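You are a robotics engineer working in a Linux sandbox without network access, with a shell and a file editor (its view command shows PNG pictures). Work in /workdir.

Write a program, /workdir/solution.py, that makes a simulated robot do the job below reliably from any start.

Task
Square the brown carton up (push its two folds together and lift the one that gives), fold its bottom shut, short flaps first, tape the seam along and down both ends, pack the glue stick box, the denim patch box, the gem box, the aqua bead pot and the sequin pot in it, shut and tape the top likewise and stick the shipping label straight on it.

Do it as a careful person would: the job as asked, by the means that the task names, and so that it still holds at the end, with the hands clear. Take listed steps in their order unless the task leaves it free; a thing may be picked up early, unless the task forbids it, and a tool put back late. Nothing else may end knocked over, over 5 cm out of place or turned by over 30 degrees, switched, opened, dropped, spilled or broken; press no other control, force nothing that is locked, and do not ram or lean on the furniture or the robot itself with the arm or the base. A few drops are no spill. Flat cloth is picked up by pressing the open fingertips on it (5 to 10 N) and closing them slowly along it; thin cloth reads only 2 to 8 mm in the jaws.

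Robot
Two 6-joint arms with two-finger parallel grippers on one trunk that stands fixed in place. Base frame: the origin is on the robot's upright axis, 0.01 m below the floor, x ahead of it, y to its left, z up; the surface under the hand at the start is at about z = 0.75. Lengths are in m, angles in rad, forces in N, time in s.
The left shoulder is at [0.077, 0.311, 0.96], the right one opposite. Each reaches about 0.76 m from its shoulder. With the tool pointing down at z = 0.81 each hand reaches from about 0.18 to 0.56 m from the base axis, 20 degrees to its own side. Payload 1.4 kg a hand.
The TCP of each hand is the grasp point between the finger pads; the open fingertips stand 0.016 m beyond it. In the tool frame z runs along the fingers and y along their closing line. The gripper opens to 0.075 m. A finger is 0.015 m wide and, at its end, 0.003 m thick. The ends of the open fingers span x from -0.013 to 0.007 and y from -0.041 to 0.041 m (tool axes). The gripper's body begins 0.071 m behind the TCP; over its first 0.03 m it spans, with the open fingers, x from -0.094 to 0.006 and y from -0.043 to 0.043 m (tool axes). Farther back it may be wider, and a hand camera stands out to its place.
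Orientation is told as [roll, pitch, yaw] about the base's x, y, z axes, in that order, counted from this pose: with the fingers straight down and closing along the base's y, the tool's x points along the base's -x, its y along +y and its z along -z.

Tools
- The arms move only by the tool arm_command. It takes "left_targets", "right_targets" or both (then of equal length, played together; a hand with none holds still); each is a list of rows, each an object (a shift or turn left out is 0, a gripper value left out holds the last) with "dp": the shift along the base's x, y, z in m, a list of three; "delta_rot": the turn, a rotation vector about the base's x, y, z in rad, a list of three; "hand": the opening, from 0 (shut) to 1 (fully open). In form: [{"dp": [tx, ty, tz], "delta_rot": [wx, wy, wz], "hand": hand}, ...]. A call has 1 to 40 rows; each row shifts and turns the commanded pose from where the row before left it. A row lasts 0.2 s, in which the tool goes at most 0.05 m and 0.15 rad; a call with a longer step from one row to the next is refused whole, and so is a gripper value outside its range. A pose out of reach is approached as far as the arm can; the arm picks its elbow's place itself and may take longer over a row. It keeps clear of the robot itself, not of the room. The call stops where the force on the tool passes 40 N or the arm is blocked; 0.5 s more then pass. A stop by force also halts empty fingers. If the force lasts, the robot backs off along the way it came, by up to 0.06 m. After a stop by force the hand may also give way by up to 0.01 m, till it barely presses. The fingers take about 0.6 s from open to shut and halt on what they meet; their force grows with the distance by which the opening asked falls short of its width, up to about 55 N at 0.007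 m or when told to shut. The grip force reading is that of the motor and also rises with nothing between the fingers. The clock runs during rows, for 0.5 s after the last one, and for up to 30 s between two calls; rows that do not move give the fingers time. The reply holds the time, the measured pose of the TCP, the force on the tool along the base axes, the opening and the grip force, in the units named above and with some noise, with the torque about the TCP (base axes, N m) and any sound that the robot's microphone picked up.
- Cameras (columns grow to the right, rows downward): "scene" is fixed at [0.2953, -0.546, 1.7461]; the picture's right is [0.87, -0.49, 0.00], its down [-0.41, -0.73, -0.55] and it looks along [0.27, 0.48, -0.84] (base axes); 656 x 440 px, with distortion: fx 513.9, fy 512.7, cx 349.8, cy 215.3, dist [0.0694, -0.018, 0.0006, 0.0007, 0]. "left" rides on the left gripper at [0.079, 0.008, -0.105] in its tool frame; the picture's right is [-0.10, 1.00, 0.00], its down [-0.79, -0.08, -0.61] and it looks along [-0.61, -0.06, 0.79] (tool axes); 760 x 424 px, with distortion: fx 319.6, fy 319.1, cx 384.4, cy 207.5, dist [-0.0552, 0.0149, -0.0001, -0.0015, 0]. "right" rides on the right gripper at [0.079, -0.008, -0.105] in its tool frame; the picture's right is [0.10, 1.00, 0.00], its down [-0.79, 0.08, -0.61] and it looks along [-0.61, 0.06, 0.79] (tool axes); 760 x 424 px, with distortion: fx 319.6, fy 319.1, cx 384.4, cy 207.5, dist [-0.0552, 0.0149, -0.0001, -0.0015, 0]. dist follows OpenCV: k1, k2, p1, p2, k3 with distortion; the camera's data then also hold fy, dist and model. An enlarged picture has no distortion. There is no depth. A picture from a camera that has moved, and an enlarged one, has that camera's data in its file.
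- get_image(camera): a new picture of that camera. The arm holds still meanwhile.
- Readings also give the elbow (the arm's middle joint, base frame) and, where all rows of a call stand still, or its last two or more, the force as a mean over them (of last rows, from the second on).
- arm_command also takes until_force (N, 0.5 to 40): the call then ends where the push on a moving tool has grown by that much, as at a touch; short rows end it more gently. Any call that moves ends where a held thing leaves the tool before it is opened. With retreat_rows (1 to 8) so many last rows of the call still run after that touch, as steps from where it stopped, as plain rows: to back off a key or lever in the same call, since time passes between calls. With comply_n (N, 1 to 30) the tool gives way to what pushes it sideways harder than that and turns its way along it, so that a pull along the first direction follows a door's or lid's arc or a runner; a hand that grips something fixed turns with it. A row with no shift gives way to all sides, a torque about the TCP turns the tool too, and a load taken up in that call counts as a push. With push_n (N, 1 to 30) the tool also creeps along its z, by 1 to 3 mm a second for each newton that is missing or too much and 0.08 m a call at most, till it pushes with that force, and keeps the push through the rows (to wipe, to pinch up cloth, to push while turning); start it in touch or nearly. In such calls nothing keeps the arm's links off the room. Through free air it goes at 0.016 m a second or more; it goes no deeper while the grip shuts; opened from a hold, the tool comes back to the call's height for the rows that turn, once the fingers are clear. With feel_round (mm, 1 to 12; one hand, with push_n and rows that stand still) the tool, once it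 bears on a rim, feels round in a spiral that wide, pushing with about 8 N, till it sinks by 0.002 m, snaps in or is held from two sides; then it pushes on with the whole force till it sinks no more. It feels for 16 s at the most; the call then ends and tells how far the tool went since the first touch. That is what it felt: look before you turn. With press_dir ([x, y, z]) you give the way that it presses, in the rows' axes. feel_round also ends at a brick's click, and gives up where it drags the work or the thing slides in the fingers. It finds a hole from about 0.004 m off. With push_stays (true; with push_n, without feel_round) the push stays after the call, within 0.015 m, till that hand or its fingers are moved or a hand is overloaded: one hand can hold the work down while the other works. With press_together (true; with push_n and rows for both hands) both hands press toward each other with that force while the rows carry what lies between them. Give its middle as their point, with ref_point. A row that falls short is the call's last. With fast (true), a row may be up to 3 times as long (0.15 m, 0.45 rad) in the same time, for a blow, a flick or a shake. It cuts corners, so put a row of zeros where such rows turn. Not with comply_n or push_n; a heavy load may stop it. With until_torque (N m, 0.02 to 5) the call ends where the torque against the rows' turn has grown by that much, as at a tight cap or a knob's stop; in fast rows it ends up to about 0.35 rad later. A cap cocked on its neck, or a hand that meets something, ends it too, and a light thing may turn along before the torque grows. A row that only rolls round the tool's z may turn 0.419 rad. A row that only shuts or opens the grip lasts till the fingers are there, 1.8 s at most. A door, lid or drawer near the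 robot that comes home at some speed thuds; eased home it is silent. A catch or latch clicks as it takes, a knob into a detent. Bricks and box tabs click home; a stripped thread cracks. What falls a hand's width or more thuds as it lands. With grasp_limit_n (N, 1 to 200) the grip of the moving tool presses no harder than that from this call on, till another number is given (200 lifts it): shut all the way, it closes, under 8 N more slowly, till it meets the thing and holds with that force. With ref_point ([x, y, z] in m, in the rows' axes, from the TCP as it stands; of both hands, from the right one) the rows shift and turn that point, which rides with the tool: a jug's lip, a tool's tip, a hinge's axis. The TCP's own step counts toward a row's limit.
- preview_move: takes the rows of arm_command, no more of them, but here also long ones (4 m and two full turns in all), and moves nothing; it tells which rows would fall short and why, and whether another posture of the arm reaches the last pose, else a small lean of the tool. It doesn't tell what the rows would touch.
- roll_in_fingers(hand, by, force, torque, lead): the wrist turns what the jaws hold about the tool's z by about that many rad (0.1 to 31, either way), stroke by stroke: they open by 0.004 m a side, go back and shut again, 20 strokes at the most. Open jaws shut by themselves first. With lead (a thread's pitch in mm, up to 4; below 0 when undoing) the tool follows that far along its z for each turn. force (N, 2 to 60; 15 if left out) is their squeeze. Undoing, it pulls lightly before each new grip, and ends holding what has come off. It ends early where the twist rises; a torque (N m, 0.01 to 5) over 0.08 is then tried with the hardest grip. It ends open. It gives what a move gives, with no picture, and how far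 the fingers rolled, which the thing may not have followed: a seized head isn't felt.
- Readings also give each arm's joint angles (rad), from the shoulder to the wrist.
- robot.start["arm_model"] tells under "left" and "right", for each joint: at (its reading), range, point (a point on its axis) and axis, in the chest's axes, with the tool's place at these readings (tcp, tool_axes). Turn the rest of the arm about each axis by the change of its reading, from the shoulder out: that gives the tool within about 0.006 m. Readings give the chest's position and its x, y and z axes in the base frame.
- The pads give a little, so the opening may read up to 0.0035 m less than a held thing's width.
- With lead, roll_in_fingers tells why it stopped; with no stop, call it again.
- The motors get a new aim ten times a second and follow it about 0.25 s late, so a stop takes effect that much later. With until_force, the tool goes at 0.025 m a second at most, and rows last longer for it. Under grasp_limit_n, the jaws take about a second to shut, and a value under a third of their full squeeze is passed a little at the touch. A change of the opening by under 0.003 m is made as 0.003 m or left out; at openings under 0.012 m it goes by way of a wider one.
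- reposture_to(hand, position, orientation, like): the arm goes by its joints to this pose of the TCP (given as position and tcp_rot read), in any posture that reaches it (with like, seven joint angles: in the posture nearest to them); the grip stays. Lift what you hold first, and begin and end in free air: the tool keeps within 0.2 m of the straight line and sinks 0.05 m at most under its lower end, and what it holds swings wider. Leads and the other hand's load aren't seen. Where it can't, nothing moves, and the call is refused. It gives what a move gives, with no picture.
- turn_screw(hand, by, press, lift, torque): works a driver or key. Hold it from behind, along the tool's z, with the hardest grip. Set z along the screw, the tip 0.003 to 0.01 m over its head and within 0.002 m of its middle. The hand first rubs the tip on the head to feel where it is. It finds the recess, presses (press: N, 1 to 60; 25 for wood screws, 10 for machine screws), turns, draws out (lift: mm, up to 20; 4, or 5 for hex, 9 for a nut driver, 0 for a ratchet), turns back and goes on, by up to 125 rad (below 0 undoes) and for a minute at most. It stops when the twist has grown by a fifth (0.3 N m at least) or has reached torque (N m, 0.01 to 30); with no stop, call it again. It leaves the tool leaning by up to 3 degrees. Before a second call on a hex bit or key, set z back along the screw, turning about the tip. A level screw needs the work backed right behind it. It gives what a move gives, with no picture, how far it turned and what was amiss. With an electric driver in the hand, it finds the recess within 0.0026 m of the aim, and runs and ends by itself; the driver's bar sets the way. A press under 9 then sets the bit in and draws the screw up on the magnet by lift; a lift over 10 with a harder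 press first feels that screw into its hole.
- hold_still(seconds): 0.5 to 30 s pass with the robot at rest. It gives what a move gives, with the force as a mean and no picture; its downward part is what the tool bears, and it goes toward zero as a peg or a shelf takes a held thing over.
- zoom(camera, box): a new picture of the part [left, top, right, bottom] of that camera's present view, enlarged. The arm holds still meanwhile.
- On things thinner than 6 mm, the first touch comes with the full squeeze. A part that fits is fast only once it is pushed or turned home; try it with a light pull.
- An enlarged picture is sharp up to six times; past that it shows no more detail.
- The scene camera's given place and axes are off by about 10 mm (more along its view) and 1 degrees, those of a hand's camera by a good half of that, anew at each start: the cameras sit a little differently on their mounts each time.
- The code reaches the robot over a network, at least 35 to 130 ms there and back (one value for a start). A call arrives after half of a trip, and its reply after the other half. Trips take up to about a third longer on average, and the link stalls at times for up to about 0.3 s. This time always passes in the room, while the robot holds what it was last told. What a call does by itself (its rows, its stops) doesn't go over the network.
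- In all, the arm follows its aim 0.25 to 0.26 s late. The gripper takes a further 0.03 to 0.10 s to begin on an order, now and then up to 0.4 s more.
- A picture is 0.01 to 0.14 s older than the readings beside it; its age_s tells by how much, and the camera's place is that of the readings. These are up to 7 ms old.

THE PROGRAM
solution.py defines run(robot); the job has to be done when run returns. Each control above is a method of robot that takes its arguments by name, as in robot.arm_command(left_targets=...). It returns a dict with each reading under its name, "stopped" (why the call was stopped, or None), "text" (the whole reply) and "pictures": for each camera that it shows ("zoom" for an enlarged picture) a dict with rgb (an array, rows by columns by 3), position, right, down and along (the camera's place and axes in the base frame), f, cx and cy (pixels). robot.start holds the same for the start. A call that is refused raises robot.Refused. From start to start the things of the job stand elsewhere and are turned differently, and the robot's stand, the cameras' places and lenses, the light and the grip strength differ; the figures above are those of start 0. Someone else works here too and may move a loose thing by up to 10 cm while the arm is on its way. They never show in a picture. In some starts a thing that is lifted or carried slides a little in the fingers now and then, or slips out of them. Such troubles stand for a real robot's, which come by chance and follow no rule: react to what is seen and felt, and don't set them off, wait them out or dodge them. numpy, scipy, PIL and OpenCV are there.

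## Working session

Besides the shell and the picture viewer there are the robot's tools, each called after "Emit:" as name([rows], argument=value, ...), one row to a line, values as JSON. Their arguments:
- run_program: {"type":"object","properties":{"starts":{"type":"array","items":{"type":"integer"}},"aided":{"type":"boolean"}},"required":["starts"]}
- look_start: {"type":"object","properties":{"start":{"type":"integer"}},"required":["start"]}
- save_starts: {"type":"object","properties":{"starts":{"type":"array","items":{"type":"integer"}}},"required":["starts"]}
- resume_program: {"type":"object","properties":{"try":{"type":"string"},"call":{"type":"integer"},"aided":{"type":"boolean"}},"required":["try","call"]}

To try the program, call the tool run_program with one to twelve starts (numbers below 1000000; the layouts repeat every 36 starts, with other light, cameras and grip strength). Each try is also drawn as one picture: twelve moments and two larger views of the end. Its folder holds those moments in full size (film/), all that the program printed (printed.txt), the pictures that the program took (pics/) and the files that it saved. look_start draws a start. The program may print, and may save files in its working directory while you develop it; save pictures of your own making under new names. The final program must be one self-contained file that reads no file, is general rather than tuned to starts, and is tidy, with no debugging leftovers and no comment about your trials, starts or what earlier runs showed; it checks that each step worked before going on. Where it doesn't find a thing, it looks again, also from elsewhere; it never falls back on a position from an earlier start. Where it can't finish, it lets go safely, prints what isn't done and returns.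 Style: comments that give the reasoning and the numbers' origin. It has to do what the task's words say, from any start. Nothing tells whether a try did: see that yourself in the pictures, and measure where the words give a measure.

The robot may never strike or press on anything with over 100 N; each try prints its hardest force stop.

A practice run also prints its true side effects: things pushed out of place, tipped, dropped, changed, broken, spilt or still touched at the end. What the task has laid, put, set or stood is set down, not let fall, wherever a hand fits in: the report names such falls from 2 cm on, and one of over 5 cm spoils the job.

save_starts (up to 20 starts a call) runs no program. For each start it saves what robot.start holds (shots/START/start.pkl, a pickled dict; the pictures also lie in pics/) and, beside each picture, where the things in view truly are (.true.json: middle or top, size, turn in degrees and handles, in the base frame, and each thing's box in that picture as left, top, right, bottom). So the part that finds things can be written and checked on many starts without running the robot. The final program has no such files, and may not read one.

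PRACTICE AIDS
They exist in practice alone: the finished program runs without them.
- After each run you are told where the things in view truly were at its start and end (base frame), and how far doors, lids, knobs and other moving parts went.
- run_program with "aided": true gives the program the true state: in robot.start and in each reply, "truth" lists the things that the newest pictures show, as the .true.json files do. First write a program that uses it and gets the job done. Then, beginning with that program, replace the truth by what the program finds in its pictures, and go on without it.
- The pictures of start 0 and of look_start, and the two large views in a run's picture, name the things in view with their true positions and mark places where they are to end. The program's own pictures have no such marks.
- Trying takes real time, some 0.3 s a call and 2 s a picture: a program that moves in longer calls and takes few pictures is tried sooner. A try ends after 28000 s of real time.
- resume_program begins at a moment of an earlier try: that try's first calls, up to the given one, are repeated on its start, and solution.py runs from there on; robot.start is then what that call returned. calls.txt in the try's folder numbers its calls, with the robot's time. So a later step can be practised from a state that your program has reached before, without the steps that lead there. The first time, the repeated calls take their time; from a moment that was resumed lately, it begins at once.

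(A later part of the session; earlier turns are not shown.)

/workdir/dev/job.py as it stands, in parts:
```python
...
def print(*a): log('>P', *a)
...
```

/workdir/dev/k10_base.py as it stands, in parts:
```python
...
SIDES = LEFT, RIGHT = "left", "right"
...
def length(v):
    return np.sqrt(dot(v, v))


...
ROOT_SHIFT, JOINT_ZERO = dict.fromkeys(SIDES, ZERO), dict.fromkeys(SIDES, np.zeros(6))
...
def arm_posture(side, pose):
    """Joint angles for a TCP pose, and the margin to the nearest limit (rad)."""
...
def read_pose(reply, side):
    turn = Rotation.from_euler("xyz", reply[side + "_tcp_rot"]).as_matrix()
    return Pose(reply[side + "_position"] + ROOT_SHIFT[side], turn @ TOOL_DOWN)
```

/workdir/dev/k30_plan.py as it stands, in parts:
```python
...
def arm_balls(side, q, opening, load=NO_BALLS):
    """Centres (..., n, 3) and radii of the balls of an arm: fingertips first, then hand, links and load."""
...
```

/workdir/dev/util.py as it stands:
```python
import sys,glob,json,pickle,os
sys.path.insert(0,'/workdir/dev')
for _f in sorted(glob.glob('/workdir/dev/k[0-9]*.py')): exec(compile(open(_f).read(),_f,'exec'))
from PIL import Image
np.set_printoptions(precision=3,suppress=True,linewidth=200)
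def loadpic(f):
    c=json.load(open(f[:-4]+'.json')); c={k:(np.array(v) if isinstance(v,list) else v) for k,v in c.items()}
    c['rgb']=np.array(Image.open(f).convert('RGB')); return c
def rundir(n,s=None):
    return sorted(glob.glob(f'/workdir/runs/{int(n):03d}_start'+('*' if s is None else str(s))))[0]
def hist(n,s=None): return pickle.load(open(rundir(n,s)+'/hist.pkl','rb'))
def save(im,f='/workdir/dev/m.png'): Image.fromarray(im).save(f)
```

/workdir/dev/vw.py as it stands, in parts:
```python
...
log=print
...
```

```bash
cd /workdir; W=150 dev/Q 65 12 772 812 | sed -E 's/ C\[/ C[/; s/ (bt|ft|lt|rt)=[-0-9]*//g' | head -44; ls runs/065_start12/pics | grep png | tail -16 | tr '\n' ' '
```

```text
- stick the label on .9
- right margin .16 z[.89 .37 -.25] cam[.37 -.93 -.07] -> z[.82 -.46 -.33] cam[-.52 -.85 -.09]
#774 | R[.531 -.358 .804] e[-5 0 -6] F[-2 2 6] w25.0
#775 | R[.552 -.356 .805] e[-4 -1 -4] F[-5 -1 5] w25.0
#776 | R[.553 -.356 .804] e[-2 -1 -5] F[-4 -1 3] w25.0
#777 | R[.555 -.356 .804] e[0 0 -5] F[-3 0 0] w25.0
#778 | R[.556 -.353 .813] e[1 2 4] F[-3 1 -1] w25.0
#779 | R[.555 -.353 .808] e[0 2 -1] F[-3 0 -4] w25.0
#780 | R[.575 -.354 .807] e[0 -1 0] F[-6 0 5] w25.0
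#781 | R[.577 -.354 .812] e[2 -1 5] F[-5 0 5] w.2
#782 | R[.56 -.354 .878] e[0 1 -3] F[7 0 -6] w.2
#783 | R[.45 .016 .896] e[-7 5 -14] F[2 3 1] w.2 C[.517, .03, .786] y-46
#785 | R[.458 .011 .908] e[1 0 -1] F[2 9 -3] w.2
#786 | L[.461 .001 1.007] e[-2 0 -1] F[8 -10 5] w74.8
#789 | R[.461 .008 .917] e[24 -23 70] F[1 3 1] w.2 !! right: row 1 (row 1: the arm would meet the other arm; short by .015 m and .017 rad)
> press the label on 5.0
- left margin .4 z[-.09 -.92 -.38] cam[-.67 .34 -.66] -> z[-.09 -.92 -.38] cam[-.67 .34 -.66]
#790 | L[.513 -.013 .875] e[-3 3 -8] F[2 0 3] C[.517, .03, .786] y-46
#791 | L[.512 -.013 .867] e[-3 3 14] F[-3 1 3] !! left: row 2 (row 2: the arm would meet the other arm; short by .01 m and .0 rad)
#792 | L[.513 -.012 .872] e[-2 5 30] F[-2 0 4] !! left: row 1 (row 1: the arm would meet the other arm; short by .032 m and .035 rad)
#793 | L[.512 -.014 .865] e[14 -15 11] F[-2 1 3] !! left: row 1 (row 1: the arm would meet the other arm; short by .034 m and .017 rad)
#794 | L[.507 -.007 .855] e[8 -7 14] F[10 -5 5] !! left: row 8 (row 8: the arm would meet the other arm; short by .006 m and .0 rad)
#795 | L[.49 .018 .855] e[8 0 2] F[11 -6 4] C[.517, .03, .786] y-46
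#796 | L[.488 .018 .857] e[7 0 16] F[-5 -3 11] !! left: row 2 (row 2: the arm would meet the other arm; short by .016 m and .035 rad)
#797 | R[.441 .025 .872] e[5 -6 22] F[-1 -11 4] w11.8 C[.517, .03, .786] y-46
#798 | R[.414 .044 .859] e[3 -3 5] F[-3 -16 2] w11.6
#799 | L[.469 .036 .844] e[-13 19 -39] F[-1 -1 0] C[.507, .034, .786] y-44
#800 | R[.271 -.462 1.021] e[1 -2 1] F[0 2 -4] w11.6 C[.507, .034, .786] y-44
- press the label on .3
- left margin .63 z[.35 -.35 -.87] cam[-.61 .61 -.5 ] -> z[.35 -.35 -.87] cam[-.61 .61 -.5 ]
#801 | L[.486 -.014 .85 ] e[-25 15 -31] F[2 -2 17] w15.8 C[.513, .026, .786] y-45
#803 | L[.508 -.027 .876] e[-2 2 -5] F[-9 5 -1] w16.0
#804 | L[.509 -.027 .856] e[-2 1 -5] F[0 -1 3] w16.0
#805 | L[.509 -.028 .851] e[-2 1 3] F[3 -3 12] w16.0 C[.513, .026, .786] y-45
#806 | L[.493 -.011 .855] e[-2 2 -6] F[10 -7 -1] w16.0 C[.51, .028, .786] y-44
#807 | L[.494 -.012 .851] e[-1 1 3] F[3 -5 13] w16.0 C[.51, .028, .786] y-44
#808 | L[.476 .005 .856] e[-2 1 -5] F[8 -6 -1] w16.0 C[.503, .033, .786] y-44
#809 | L[.476 .005 .853] e[-2 1 4] F[2 -2 13] w16.0
#810 | L[.46 .022 .856] e[-2 1 -5] F[9 -7 0] w16.0 C[.502, .035, .786] y-43
#811 | L[.461 .022 .853] e[-2 1 4] F[0 -1 11] w16.0 C[.502, .035, .786] y-43
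#812 | L[.444 .036 .857] e[-2 -1 -4] F[8 -5 0] w16.0 C[.5, .036, .786] y-43
753_right.png 768_left.png 770_right.png 815_left.png 816_right.png 820_left.png 821_right.png 825_right.png 828_right.png 831_right.png 846_left.png 889_left.png 890_right.png 894_right.png 898_right.png 909_right.png 
```

```bash
cd /workdir; cat > dev/Z <<'EOF'
#!/bin/bash
# Z run starts : stops by step
r=$1; shift
for s in "$@"; do echo -n "== $s "; awk '/^> STEP/{st=$3} /!!/{t=$0; sub(/.*!! */,"",t); gsub(/heard: (rip|snap)(, (rip|snap))*/,"",t); if(t~/[a-z]/){k=(t~/robot.s body/)?"body":(t~/other arm/)?"arm":(t~/force on the/)?"force":(t~/thud/)?"thud":(t~/left the tool/)?"lost":substr(t,1,70); printf "%s%s:%s ",st,$1,k}}' /workdir/runs/$(printf %03d $r)_start$s/log.txt | cut -c1-${W:-300}; echo; done | grep .
EOF
chmod +x dev/Z; dev/Z 65 12 2 22 1 7 0 28 16 31; grep -n "def rundir" -A3 dev/vw.py | head -3; grep -n "^def save" -A6 dev/vw.py dev/util.py | head -9; W=150 dev/Q 65 31 806 836 | sed -E 's/ (bt|ft|lt|rt)=[-0-9]*//g' | head -30
```

```text
== 12 2#97:force 2#104:force 2#105:force 2#106:force 2#107:force 2#139:force 11#789:arm 11#791:arm 11#792:arm 11#793:arm 11#794:arm 11#796:arm 
== 2 5#345:arm 5#346:arm 5#347:arm 5#348:arm 5#349:arm 10#928:arm 10#929:arm 10#930:arm 10#931:arm 10#932:arm 10#933:arm 10#936:arm 10#937:arm 
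== 22 
== 1 3#140:body 3#156:body 3#158:body 3#164:body 3#305:body 3#328:body 3#330:body 
== 7 5#386:arm 5#387:arm 5#388:arm 5#389:arm 5#390:arm 5#391:the left forearm leant on something, up to 6 N /  8#741:body 8#743:body 8#765:lost 10#996:arm 10#997:arm 10#998:arm 10#999:arm 10#1000:arm 10#1001:arm 11#1067:arm 11#1069:arm 
== 0 2#126:force 2#127:force 2#132:force 2#133:force 2#134:force 7#621:lost 7#645:thud 
== 28 5#549:arm 5#550:arm 5#551:arm 5#552:arm 5#553:arm 5#554:the left forearm leant on something, up to 10 N 5#555:arm 5#556:arm 8#806:body 
== 16 2#95:force 2#102:force 2#103:force 10#747:arm 10#748:arm 10#749:arm 10#750:arm 10#751:arm 
== 31 5#340:arm 5#341:arm 5#342:arm 5#343:arm 5#344:arm 10#764:arm 10#765:arm 10#766:arm 10#767:arm 10#768:arm 10#769:arm 10#770:the left forearm leant on something, up to 4 N 10#773:arm 
dev/util.py:12:def save(im,f='/workdir/dev/m.png'): Image.fromarray(im).save(f)
#806 | L[.384 .051 .805] e[-1 5 0] F[-11 13 4] | R[.537 -.171 .811] e[8 -3 6] F[16 -6 -2] C[.544, -.009, .796] y-54 
#807 | L[.377 .055 .806] e[0 1 0] F[5 0 -1] | R[.546 -.156 .807] e[8 -7 2] F[-10 -7 1] C[.541, .006, .796] y-50
#808 | L[.37 .06 .805] e[0 0 0] F[3 -2 -2] | R[.553 -.137 .808] e[8 -9 3] F[-11 -7 1] C[.536, .022, .796] y-45
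#809 | L[.363 .066 .806] e[0 0 0] F[4 -2 -3] | R[.559 -.116 .807] e[8 -7 2] F[-13 -7 2] C[.531, .041, .796] y-41 ft
#810 | L[.35 .077 .813] e[-1 1 -2] F[5 -5 -4] | R[.563 -.123 .812] e[-1 -3 -3] F[-19 0 1] C[.53, .042, .796] y-41
#811 | L[.35 .078 .852] e[-1 2 -3] F[0 0 -5] | R[.567 -.122 .858] e[3 -3 4] F[-4 1 -3] C[.53, .042, .796] y-41
#812 | L[.383 .151 1.013] e[0 2 -4] F[1 -2 -5] w74.9 C[.53, .042, .796] y-41
#813 | R[.371 -.23 .992] e[-1 -2 -3] F[8 -2 1] w74.9 C[.53, .04, .796] y-42
> #816 C (.459,-.027,48) up1 c90 90,90,90,90 90,90,90,90 | moved d[-1 -7 0] r1 c0 f-0@3 
#817 | L[.268 .459 1.019] e[-2 -1 -1] F[1 -1 -5] w74.9 C[.53, .04, .796] y-42
#818 | R[.631 -.136 .908] e[-1 1 -4] F[-13 -5 -1] w74.9 C[.53, .04, .796] y-42
#821 | R[.651 -.241 .895] e[-1 -2 -6] F[-16 6 1] w74.9 C[.53, .04, .796] y-42
#824 | R[.605 -.186 .884] e[-1 -1 -4] F[12 0 -1] w74.9 C[.53, .04, .796] y-42
- stick the label on 1.5
- right margin .45 z[.66 .73 -.18] cam[.71 -.68 -.18] -> z[.97 .08 -.24] cam[.02 -.97 -.24]
#827 | R[.616 -.195 .814] e[-1 0 -2] F[2 1 4] w24.5
#828 | R[.634 -.193 .81 ] e[-3 0 -4] F[-8 1 6] w24.5
#829 | R[.635 -.194 .811] e[-1 0 -4] F[-6 -1 5] w24.5
#830 | R[.637 -.194 .817] e[1 0 3] F[-7 0 5] w24.5
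#831 | R[.637 -.194 .815] e[0 0 1] F[-7 1 3] w24.5
#832 | R[.655 -.193 .809] e[-1 0 -3] F[-9 0 6] w24.5
#833 | R[.656 -.193 .809] e[-1 0 -4] F[-6 0 1] w24.5
#834 | R[.657 -.195 .808] e[1 -2 -4] F[-2 0 -2] w24.5
#835 | R[.659 -.194 .817] e[2 -1 5] F[-3 0 -2] w.2
#836 | R[.642 -.196 .884] e[1 -3 -4] F[9 0 -6] w.2
```

```bash
cd /workdir; S(){ W=250 dev/Q "$@" | sed -E 's/ [CI]\[[^!]*//; s/\(row [0-9]+: the arm would meet the/(/; s/ F\[[^]]*\]//g'; }; S 65 31 336 349; S 65 2 344 350; cat > /tmp/t3.py <<'EOF'
exec(open('/workdir/dev/vw.py').read())
names=['fing']*24+['hand']*7+['cam','rod','rod']+['wrist']*3+['fore']*4+['upper']*3
for s in (12,2,7,0,28,16,31):
    o=[];ok=[]
    for h in hist(65,s):
        if 'left_position' not in h or h['n']<80: continue
        JOINT_ZERO.update(h['offset']); ROOT_SHIFT.update(h['root'])
        def gap(true):
            B=[]
            for k in SIDES:
                q=arm_posture(k,read_pose(h,k))[0]; c,r=arm_balls(k,q+true*JOINT_ZERO[k],h[k+'_gripper_width']); B.append((c-(1-true)*ROOT_SHIFT[k],r))
            d=length(B[0][0][:,None]-B[1][0])-B[0][1][:,None]-B[1][1]; i,j=np.unravel_index(d.argmin(),d.shape); return int(1000*d.min()),f'{names[i]}{i}-{names[j]}{j}'
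        g=gap(0)
        if 'other arm' in h.get('text',''): o.append((h['n'],g,gap(1)[0]))
        elif g[0]<25: ok.append((g,h['n']))
    print(s,[x for k,x in enumerate(o) if k==0 or x[0]>o[k-1][0]+1],'OK',sorted(ok)[:3])
EOF
python3 /tmp/t3.py | tr -d "'"
```

```text
#336 | L[.469 .06 .982] e[-1 2 -4]
#337 | L[.469 .056 .94 ] e[-1 -2 4]
#338 | L[.467 .052 .942] e[-3 -7 6]
#339 | R[.328 .128 1.115] e[3 -3 -5] w21.9
#340 | R[.328 .125 1.119] e[48 -58 70] w21.9 !! right: row 1 ( other arm; short by .018 m and .052 rad)
#341 | R[.325 .14 1.163] e[39 -37 114] w21.9 !! right: row 3 ( other arm; short by .019 m and .052 rad)
#342 | R[.324 .144 1.205] e[38 -33 156] w21.9 !! right: row 4 ( other arm; short by .005 m and .017 rad) / heard: snap
#343 | R[.316 .142 1.215] e[30 -35 216] w21.9 !! right: row 5 ( other arm; short by .004 m and .0 rad)
#344 | R[.307 .14 1.218] e[15 -30 218] w21.9 !! right: row 6 ( other arm; short by .009 m and .017 rad)
#345 | R[.338 .109 1.097] e[-3 -3 55] w21.9
#346 | R[.319 .127 1.066] e[-6 -3 14] w21.9
#347 | R[.342 .104 1.178] e[-5 -1 17] w21.9
#348 | L[.471 .058 .941] e[1 -1 5]
#349 | L[.47 .057 .986] e[0 -1 0]
#344 | R[.308 .113 1.116] e[0 1 -4] w21.8
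#345 | R[.305 .113 1.116] e[43 -50 67] w21.8 !! right: row 1 ( other arm; short by .012 m and .035 rad)
#346 | R[.305 .113 1.117] e[38 -44 68] w21.8 !! right: row 1 ( other arm; short by .02 m and .07 rad)
#347 | R[.306 .122 1.164] e[39 -35 115] w21.8 !! right: row 3 ( other arm; short by .005 m and .017 rad)
#348 | R[.302 .122 1.194] e[34 -35 195] w21.8 !! right: row 4 ( other arm; short by .003 m and .0 rad) / heard: snap
#349 | R[.292 .123 1.205] e[18 -27 205] w21.8 !! right: row 5 ( other arm; short by .01 m and .017 rad)
#350 | R[.324 .09 1.099] e[-1 -2 57] w21.8
12 [(789, (26, fing23-fore40), 31), (791, (21, upper43-wrist34), 13), (796, (8, hand25-fing17), 12)] OK [((-4, cam31-fing22), 799), ((8, hand25-fing17), 795), ((8, wrist36-cam31), 626)]
2 [(345, (29, wrist34-fing1), 44), (928, (31, fore40-fing0), 51), (936, (43, wrist34-fing1), 61)] OK [((8, fing8-hand27), 1003), ((9, fing6-fing1), 1014), ((9, fing8-hand27), 1004)]
7 [(386, (24, fore40-fing0), 32), (996, (34, fore40-fing0), 46), (1067, (25, fing23-fore40), 29), (1069, (23, fing23-fore39), 28)] OK [((20, fing23-hand24), 883), ((22, fing23-hand24), 944), ((22, fing23-hand24), 945)]
0 [] OK [((12, fing3-cam31), 214), ((12, fing3-cam31), 215), ((13, fing3-cam31), 213)]
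28 [(549, (33, fore39-fing0), 27), (555, (38, fore39-fing0), 32)] OK [((17, cam31-wrist36), 801), ((17, cam31-wrist36), 802)]
16 [(747, (43, fore39-fing0), 43)] OK [((10, fing23-cam31), 639), ((22, fing22-hand27), 819), ((23, fing6-fing1), 830)]
31 [(340, (15, wrist34-fing0), 31), (764, (32, wrist34-fing1), 52), (773, (52, wrist34-fing1), 55)] OK [((2, fing21-cam31), 201), ((4, fing21-cam31), 202), ((4, fing9-cam31), 204)]
```

```bash
cd /workdir && wc -l dev/k[0-9]*.py && cat dev/k20*.py dev/k30*.py
```

```text
   229 dev/k10_base.py
   166 dev/k20_arms.py
   188 dev/k30_plan.py
    99 dev/k40_things.py
    97 dev/k45_calib.py
   213 dev/k50_bench.py
   166 dev/k60_eyes.py
   188 dev/k65_find.py
   269 dev/k70_carton.py
   127 dev/k75_flaps.py
   153 dev/k80_tape.py
    92 dev/k85_pack.py
    99 dev/k90_label.py
    95 dev/k95_main.py
  2181 total


# ----------------------------------------------------------------------------
# Moving the arms
# ----------------------------------------------------------------------------
ROW_TIME, MAX_ROWS, FULL_OPENING = 0.2, 40, 0.075
ROW_LIMIT = vec(0.049, 0.147)
JOINT_STIFFNESS = vec(80, 80, 80, 10, 10, 10)  # N m per rad between command and reading
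# Friction leaves each joint this far (rad) behind its command, and farther per N m that it bears.
JOINT_LAG = vec(0.008, 0.007, 0.006, 0.015, 0.013, 0.015)
LAG_PER_TORQUE = vec(0.002, 0.0022, 0.0026, 0.008, 0.012, 0.012)
MAX_TRIM = vec(4, 4, 4, 1.5, 1.5, 0.5) / JOINT_STIFFNESS  # so that a blocked hand presses some 10 N harder at most
# The links give behind their motors, unseen by the readings but seen by the hand cameras.
JOINT_FLEX = vec(0.05, 0.045, 0.02, 0.6, 0.7, 0.85) * DEG  # per N m
JOINT_PLAY = vec(0.14, 0.1, 0.12, 0.03, 0.09, 0.04) * DEG


def give(motor_torque):
    return JOINT_FLEX * motor_torque + JOINT_PLAY * np.tanh(motor_torque / 0.05)


def hand_value(width):
    return float(np.clip(width / FULL_OPENING, 0, 1))


class Arms:
    """Absolute moves of the true hands on top of the robot's relative rows.

    `aim` is where a hand is wanted. What is `sent` differs from it, joint by joint, by the joint's
    zero offset, by the lag that friction causes in the direction that the joint is `going`, by the
    bend that makes the soft joint exert the wanted `push`, and by a `trim` from the readings.
    """

    def __init__(self, robot):
        self.robot, self.reply = robot, robot.start
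        self.width = {side: self.opening(side) for side in SIDES}
        self.point = {side: TIP for side in SIDES}  # where the push acts, in tool axes
        self.burden = {side: (0.0, ZERO) for side in SIDES}  # weight held, and where it acts
        self.aim, self.sent, self.going, self.trim, self.push, self.wanted = {}, {}, {}, {}, {}, {}
        for side in SIDES:
            self.resync(side)

    def resync(self, side):
        """After a stop the robot takes the read pose as its command."""
        self.sent[side] = read_pose(self.reply, side)
        self.aim[side] = self.pose(side)
        self.going[side], self.trim[side], self.push[side] = np.zeros((3, 6))
        self.wanted[side] = self.joints(side)

    def anchor(self, side):
        """After a row that fell short the robot's command is unknown; this sets it outright. For free air."""
        self.resync(side)
        try:
            self.reply = self.robot.reposture_to(hand=side, position=self.reply[side + "_position"],
                                                 orientation=self.reply[side + "_tcp_rot"],
                                                 like=self.reply[side + "_joint angles"])
        except self.robot.Refused:
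            pass

    def joints(self, side, reading=None):
        """The true joint angles, for the newest or a given reading of the TCP."""
        read = arm_posture(side, read_pose(self.reply, side) if reading is None else reading)[0]
        torque = JOINT_STIFFNESS * (arm_posture(side, self.sent[side])[0] - read) - weight_torque(side, read)
        return read + JOINT_ZERO[side] - give(torque)

    def pose(self, side):
        return tool_pose(side, self.joints(side))

    def force(self, side):
        return np.array(self.reply.get(side + "_mean force", self.reply[side + "_ft_force"]))

    def opening(self, side):
        return self.reply[side + "_gripper_width"]

    def _lead(self, side, goal, push):
        q, room = arm_posture(side, goal)
        if room < -0.05 and room < margin(side, self.aim[side]) - 0.01:
            raise Failed(f"the {side} hand can't reach {np.round(goal.p, 3)}")
        weight, centre = self.burden[side]
        twist = np.cross(goal.R @ self.point[side], push[:3]) + np.cross(goal.R @ centre, weight * EZ)
        extra = jacobian(side, q).T @ (push + np.r_[weight * EZ, twist])
        torque = extra - weight_torque(side, q)
        q = q + extra / JOINT_STIFFNESS
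        change = q - self.wanted[side]
        self.going[side] = np.clip(self.going[side] + change / 0.008, -1, 1)
        self.trim[side] = self.trim[side] * np.exp(-np.abs(change) / 0.2)
        self.aim[side], self.push[side], self.wanted[side] = goal, push, q
        lag = (JOINT_LAG + LAG_PER_TORQUE * np.abs(torque)) * self.going[side] + self.trim[side]
        q = q - JOINT_ZERO[side] + lag + give(torque + lag * JOINT_STIFFNESS)
        return tool_pose(side, np.clip(q, JOINT_LOW + (0.005, 0.005, 0.3, 0.005, 0.005, 0.005), JOINT_HIGH - 0.005))

    def play(self, paths, widths=None, push=None, **options):
        """Run lists of poses, one per row. Returns why the robot stopped, or None.

        `push` gives, per hand, the force (and torque) that it is to exert by the last row.
        """
        widths, push = widths or {}, push or {}
        paths = {**{side: [self.aim[side]] for side in {**widths, **push}}, **paths}
        count = max(map(len, paths.values()))
        self.width.update(widths)
        pushes = {}
        for side in paths:
            end = np.asarray(push.get(side, self.push[side]), float)
            pushes[side] = np.linspace(self.push[side], np.pad(end, (0, 6 - len(end))), count + 1)[1:]
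        steps, last = [], dict(self.sent)
        for i in range(count):
            goal = {side: self._lead(side, path[min(i, len(path) - 1)], pushes[side][i])
                    for side, path in paths.items()}
            n = int(max((last[side].gap(goal[side]) / ROW_LIMIT).max() for side in paths)) + 1
            steps += [{side: last[side].toward(goal[side], (k + 1) / n) for side in paths} for k in range(n)]
            last = goal
        for first in range(0, len(steps), MAX_ROWS):
            rows = {side: [] for side in paths}
            for step in steps[first:first + MAX_ROWS]:
                for side, goal in step.items():
                    here, self.sent[side] = self.sent[side], goal
                    rows[side].append({"dp": (goal.p - here.p).tolist(), "delta_rot": here.turn_to(goal).tolist(),
                                       **({"hand": hand_value(widths[side])} if side in widths else {})})
            stopped = self._send(rows, options)
            if stopped:
                return stopped
        return None

    def _send(self, rows, options):
        self.reply = self.robot.arm_command(**{side + "_targets": rows[side] for side in rows}, **options)
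        stopped = self.reply["stopped"] or ("out of reach" in self.reply["text"] and "out of reach")
        for side in rows if stopped else ():
            self.resync(side)
        return stopped

    def move(self, goals, widths=None, speed=0.18, **options):
        """Straight moves through one or more waypoints per hand, played together, easing out."""
        goals = {side: [g] if isinstance(g, Pose) and not g.shape else list(g) for side, g in goals.items()}
        count = max(map(len, goals.values()))
        points = {side: stacked([self.aim[side]] + g + g[-1:] * (count - len(g))) for side, g in goals.items()}
        step = (speed * ROW_TIME, min(0.13, 6 * speed * ROW_TIME))
        rows = np.max([(p[:-1].gap(p[1:]) / step).max(-1) for p in points.values()], 0)
        marks = np.r_[0, np.cumsum(rows + 1e-6)]
        tail = min(0.7, 0.5 * marks[-1])
        cruise = marks[-1] - tail
        times = np.r_[np.linspace(0, cruise, int(cruise) + 2)[1:], cruise + 0.7 * tail, marks[-1]]
        share, leg = np.modf(np.minimum(np.interp(times, marks, np.arange(count + 1)), count - 1e-9))
        leg = leg.astype(int)
        return self.play({side: p[leg].toward(p[leg + 1], share) for side, p in points.items()}, widths, **options)

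    def press(self, push, rows=3):
        """Change the pushes without going anywhere."""
        return self.play({side: [self.aim[side]] * rows for side in push}, push=push)

    def jaws(self, widths, **options):
        """Open or shut fingers. A row that does nothing else lasts till they are there."""
        self.width.update(widths)
        self._send({side: [{"hand": hand_value(width)}] for side, width in widths.items()}, options)

    def settle(self, *sides, tolerance=0.002, tries=4):
        """Trim the commands until the hands are at their aims. For hands that nothing fixed holds back."""
        for _ in range(tries):
            off = [side for side in sides if length(self.pose(side).p - self.aim[side].p) > tolerance]
            if not off:
                return
            for side in off:
                error = arm_posture(side, self.aim[side])[0] - self.joints(side)
                # A joint that is led the right way and still short needs more lead.
                self.trim[side] = np.clip(self.trim[side] + error * np.where(self.going[side] * error > 0, 0.8, 0.3), -MAX_TRIM, MAX_TRIM)
                self.going[side] = np.clip(self.going[side] + error / 0.008, -1, 1)
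            self.play({side: [self.aim[side]] * 2 for side in off})


# ----------------------------------------------------------------------------
# Keeping clear: the arms as balls, everything else as boxes
# ----------------------------------------------------------------------------
TIP = vec(0.001, 0, 0.016)  # middle of the shut fingertips, tool axes
# x, y, z and radius in mm, measured in pictures of one hand taken by the other.
FINGER_BALLS = np.array([[1, 1, 12, 4], [0, 2, 0, 6], [-11, 1, -2, 5], [-1, 3, -16, 7], [-24, 2, -16, 6],
                         [-4, 7, -33, 11], [-22, 5, -32, 9], [-41, 4, -34, 9], [-62, 6, -46, 9],
                         [-8, 12, -56, 16], [-44, 12, -56, 16], [-80, 12, -57, 16]]) / 1000
HAND_BALLS = np.array([[-18, 26, -76, 18], [-18, -26, -76, 18], [-70, 26, -76, 18], [-70, -26, -76, 18],
                       [-44, 0, -100, 32], [-44, 0, -132, 32], [-44, 0, -166, 36],
                       [83, 0, -123, 29], [45, 0, -120, 12], [12, 0, -115, 12]]) / 1000
LINK_BALLS = [np.array([[0, 0, 140, 50], [0, 0, 205, 50], [0, 0, 264, 62]]) / 1000,
              np.array([[-45, 0, 60, 42], [-32, 0, 115, 40], [-19, 0, 170, 40], [-9, 0, 212, 42]]) / 1000,
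              np.array([[0, 0, 0, 48], [-35, 0, 38, 32], [-62, 0, 74, 44]]) / 1000]
AT_TIP = 6  # so many of the first balls make up the fingertips


class Boxes:
    """Oriented boxes: a stack of poses with their half sizes."""

    def __init__(self, pose=Pose(np.zeros((0, 3))), half=np.zeros((0, 3))):
        self.pose = Pose(np.reshape(pose.p, (-1, 3)), np.reshape(pose.R, (-1, 3, 3)))
        self.half = np.reshape(half, (-1, 3))

    @classmethod
    def spanning(cls, *ranges):
        """From (x0, x1, y0, y1, z0, z1) for each box."""
        ranges = np.reshape(ranges, (-1, 3, 2))
        return cls(Pose(ranges.mean(-1)), np.ptp(ranges, axis=-1) / 2)

    def __add__(self, other):
        pose = Pose(np.vstack([self.pose.p, other.pose.p]), np.vstack([self.pose.R, other.pose.R]))
        return Boxes(pose, np.vstack([self.half, other.half]))

    def __getitem__(self, index):
        return Boxes(self.pose[index], self.half[index])

    def at(self, pose):
        return Boxes(pose @ self.pose, self.half)

    def distance(self, points):
        flat = np.reshape(points, (-1, 3)).T
        nearest = np.full(flat.shape[1], 1.0)
        for centre, turn, half in zip(self.pose.p, self.pose.R, self.half):
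            out = np.abs(turn.T @ flat - (centre @ turn)[:, None]) - half[:, None]
            nearest = np.minimum(nearest, np.sqrt((np.maximum(out, 0) ** 2).sum(0)) + np.minimum(out.max(0), 0))
        return nearest.reshape(np.shape(points)[:-1])

    def corners(self):
        return self.pose[:, None] @ (self.half[:, None] * vec(*grid(*[(-1, 1)] * 3)))

    def balls(self, size=0.02):
        """Balls that fill the boxes, for things that a hand carries."""
        found = []
        for pose, half in zip(self.pose, self.half):
            radius = np.clip(half.min(), 0.005, size)
            inner = np.maximum(half - radius, 0)
            points = vec(*grid(*[np.linspace(-h, h, int(np.ceil(h / size - 0.2)) + 1) for h in inner]))
            found.append(np.c_[pose @ (points - points.mean(0)), np.full(len(points), radius)])
        return np.vstack(found)


HOPELESS = 40.0  # score of a stroke that is out of reach or would collide
NO_BALLS = np.zeros((0, 4))
# The stand and the two arms' bases, as preview_move outlines them.
ROBOT_BODY = Boxes.spanning((-0.2, 0.16, -0.42, 0.42, 0.3, 0.85),
                            (0.01, 0.11, 0.25, 0.35, 0.85, 1.0), (0.01, 0.11, -0.35, -0.25, 0.85, 1.0))


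def arm_balls(side, q, opening, load=NO_BALLS):
    """Centres (..., n, 3) and radii of the balls of an arm: fingertips first, then hand, links and load."""
    frames = link_frames(side, q[..., None, :])
    fingers = np.repeat(FINGER_BALLS + (0, opening / 2, 0, 0), 2, 0)
    fingers[1::2, 1] *= -1
    parts = list(zip([frames[3]] + frames[2::-1] + [frames[3]],
                     [np.vstack([fingers, HAND_BALLS])] + LINK_BALLS[::-1] + [load]))
    return (np.concatenate([frame @ balls[:, :3] for frame, balls in parts], -2),
            np.concatenate([balls[:, 3] for _, balls in parts]))


class Space:
    """What one arm has to keep clear of.

    `avoid` is never to be touched. `work` may be touched by the fingertips and the load, and come the
    closer to the hand the nearer it is to the tips. `arm` holds the balls of the other arm.
    """

    def __init__(self, side, avoid, work=Boxes(), arm=NO_BALLS, opening=0.0, load=NO_BALLS):
        self.side, self.avoid, self.work, self.arm = side, avoid, work, arm
        self.opening, self.load = opening, load

    def spare(self, q):
        """By how much (m) each posture is clearer than it needs to be."""
        centres, radii = arm_balls(self.side, q, self.opening, self.load)
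        spare = ((self.avoid + ROBOT_BODY).distance(centres) - radii).min(-1) - 0.012
        if (ROBOT_BODY.distance(centres) - radii).min() < 0.05:  # the robot judges that by its readings
            as_read, sizes = arm_balls(self.side, q - JOINT_ZERO[self.side], self.opening)
            spare = np.minimum(spare, 3 * (ROBOT_BODY.distance(as_read - ROOT_SHIFT[self.side]) - sizes - 0.016).min(-1))
        own = slice(AT_TIP, len(radii) - len(self.load))
        from_tip = length(centres[..., own, :] - centres[..., :2, :].mean(-2, keepdims=True)) - self.opening / 2
        need = np.clip(0.15 * (from_tip - 0.06), -0.005, 0.012)
        spare = np.minimum(spare, (self.work.distance(centres[..., own, :]) - radii[own] - need).min(-1))
        if len(self.arm):
            squared = dot(centres, centres)[..., None] + dot(self.arm[:, :3], self.arm[:, :3]) - 2 * centres @ self.arm[:, :3].T
            between = np.sqrt(np.abs(squared)) - radii[:, None] - self.arm[:, 3]
            spare = np.minimum(spare, between.min((-1, -2)) - 0.016)
        return spare

    def route(self, start, goal):
        """A clear way between two poses as a list of poses."""
        rng = np.random.default_rng(0)
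        ends = np.clip(arm_posture(self.side, stacked([start, goal]))[0], JOINT_LOW, JOINT_HIGH)
        at_ends = np.minimum(self.spare(ends) - 0.002, 0.006)
        shares = np.linspace(0, 1, 9)[1:, None]
        vias = np.array([ends[0] * (1 - s) + ends[1] * s for s in (1 / 3, 2 / 3)])
        raised = stacked([start, goal])[None].shifted(vec(0, 0, [0.03, 0.06, 0.1, 0.15, 0.2])[:, None])
        tries = np.concatenate([vias[None], arm_posture(self.side, raised)[0]])
        for attempt in range(16):
            tries = np.clip(tries, np.minimum(JOINT_LOW + (0.1, 0.1, 0.5, 0.1, 0.1, 0.1), ends.min(0)),
                            np.maximum(JOINT_HIGH - 0.1, ends.max(0)))
            knots = np.concatenate([np.broadcast_to(ends[:1], (len(tries), 1, 6)), tries,
                                    np.broadcast_to(ends[1:], (len(tries), 1, 6))], 1)
            q = (knots[:, :-1, None] * (1 - shares) + knots[:, 1:, None] * shares).reshape(len(tries), -1, 6)
            poses = tool_pose(self.side, q)
            need = np.minimum(np.minimum(at_ends[0] + 0.15 * length(poses.p - start.p),
                                         at_ends[1] + 0.15 * length(poses.p - goal.p)), 0.012)
            short = np.maximum(need - self.spare(q), 0)
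            # The rows give poses, not joints, so the way must not need a second posture for any of them.
            short += 0.05 * (np.abs(arm_posture(self.side, poses)[0] - q).max(-1) > 0.01)
            score = 300 * (short.max(1) + short.mean(1)) + length(np.diff(knots, axis=1) * (2, 2, 1.5, 1, 1, 0.4)).sum(1)
            pick = score.argmin()
            if short[pick].max() < 0.002 and attempt != 1:
                break
            spread = rng.choice([0.05, 0.15, 0.4], (60, 1, 1))
            noise = rng.normal(size=(60, 2, 6)) * 0.7 + rng.normal(size=(60, 1, 6)) * 0.7
            tries = np.concatenate([tries[pick:pick + 1], tries[pick] + spread * noise])
        if short[pick].max() > 0.014:
            raise Failed(f"the {self.side} hand has no clear way to {np.round(goal.p, 3)}")
        return list(poses[pick][:-1]) + [goal]


def best_stroke(spaces, strokes, cost):
    """Index and score of the best among strokes, a (candidates, steps) stack of TCP poses, with a space per step.

    To its `cost` is added: 0 if it is well within reach and clear, about 1 where it only just is, more beyond.
    """
    bound = np.broadcast_to(cost, len(strokes)).astype(float)
    room = np.full(len(strokes), np.inf)
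    for step in range(len(spaces)):
        alive = np.flatnonzero((room > 0) & (bound < HOPELESS))
        room[alive] = np.minimum(room[alive], margin(spaces[0].side, strokes[alive, step]))
    bound += np.where(room > 0, excess(room, 0.25, -0.16), HOPELESS)
    order, best = np.argsort(bound), (0, HOPELESS)
    steps = list(range(len(spaces)))
    for first in range(0, len(order), 150):
        batch = order[first:first + 150]
        if bound[batch[0]] >= best[1]:
            break
        score = bound[batch]
        for step in list(steps):
            space = spaces[step]
            spare = space.spare(arm_posture(space.side, strokes[batch, step])[0])
            score = np.maximum(score, bound[batch] + excess(spare, 0.008, -0.012))
            keep = score < best[1]
            batch, score = batch[keep], score[keep]
            if keep.mean() < 0.5:  # the step that rules out most is tried first from now on
                steps.insert(0, steps.pop(steps.index(step)))
            if not len(batch):
                break
        else:
            best = batch[score.argmin()], score.min()
    return best


def tilt(R):
    return np.arccos(np.clip(-R[..., 2, 2], -1, 1))


def overhang(R, toward, up=EZ):
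    """By what angle the shut fingers lean out over their tip in a direction. One of their edges slopes by 42 degrees."""
    edges = apply(R[..., None, :, :], [[0, 0.13, -1], [0, -0.13, -1], [-0.9, 0.13, -1], [-0.9, -0.13, -1]])
    return np.arctan2(dot(edges, toward), dot(edges, up)).max(-1)


# The ways to hold the hand among which a step chooses.
ATTITUDES = down(*grid(np.arange(-165, 181, 15) * DEG, np.arange(-40, 101, 10) * DEG, np.arange(-70, 71, 10) * DEG))
```

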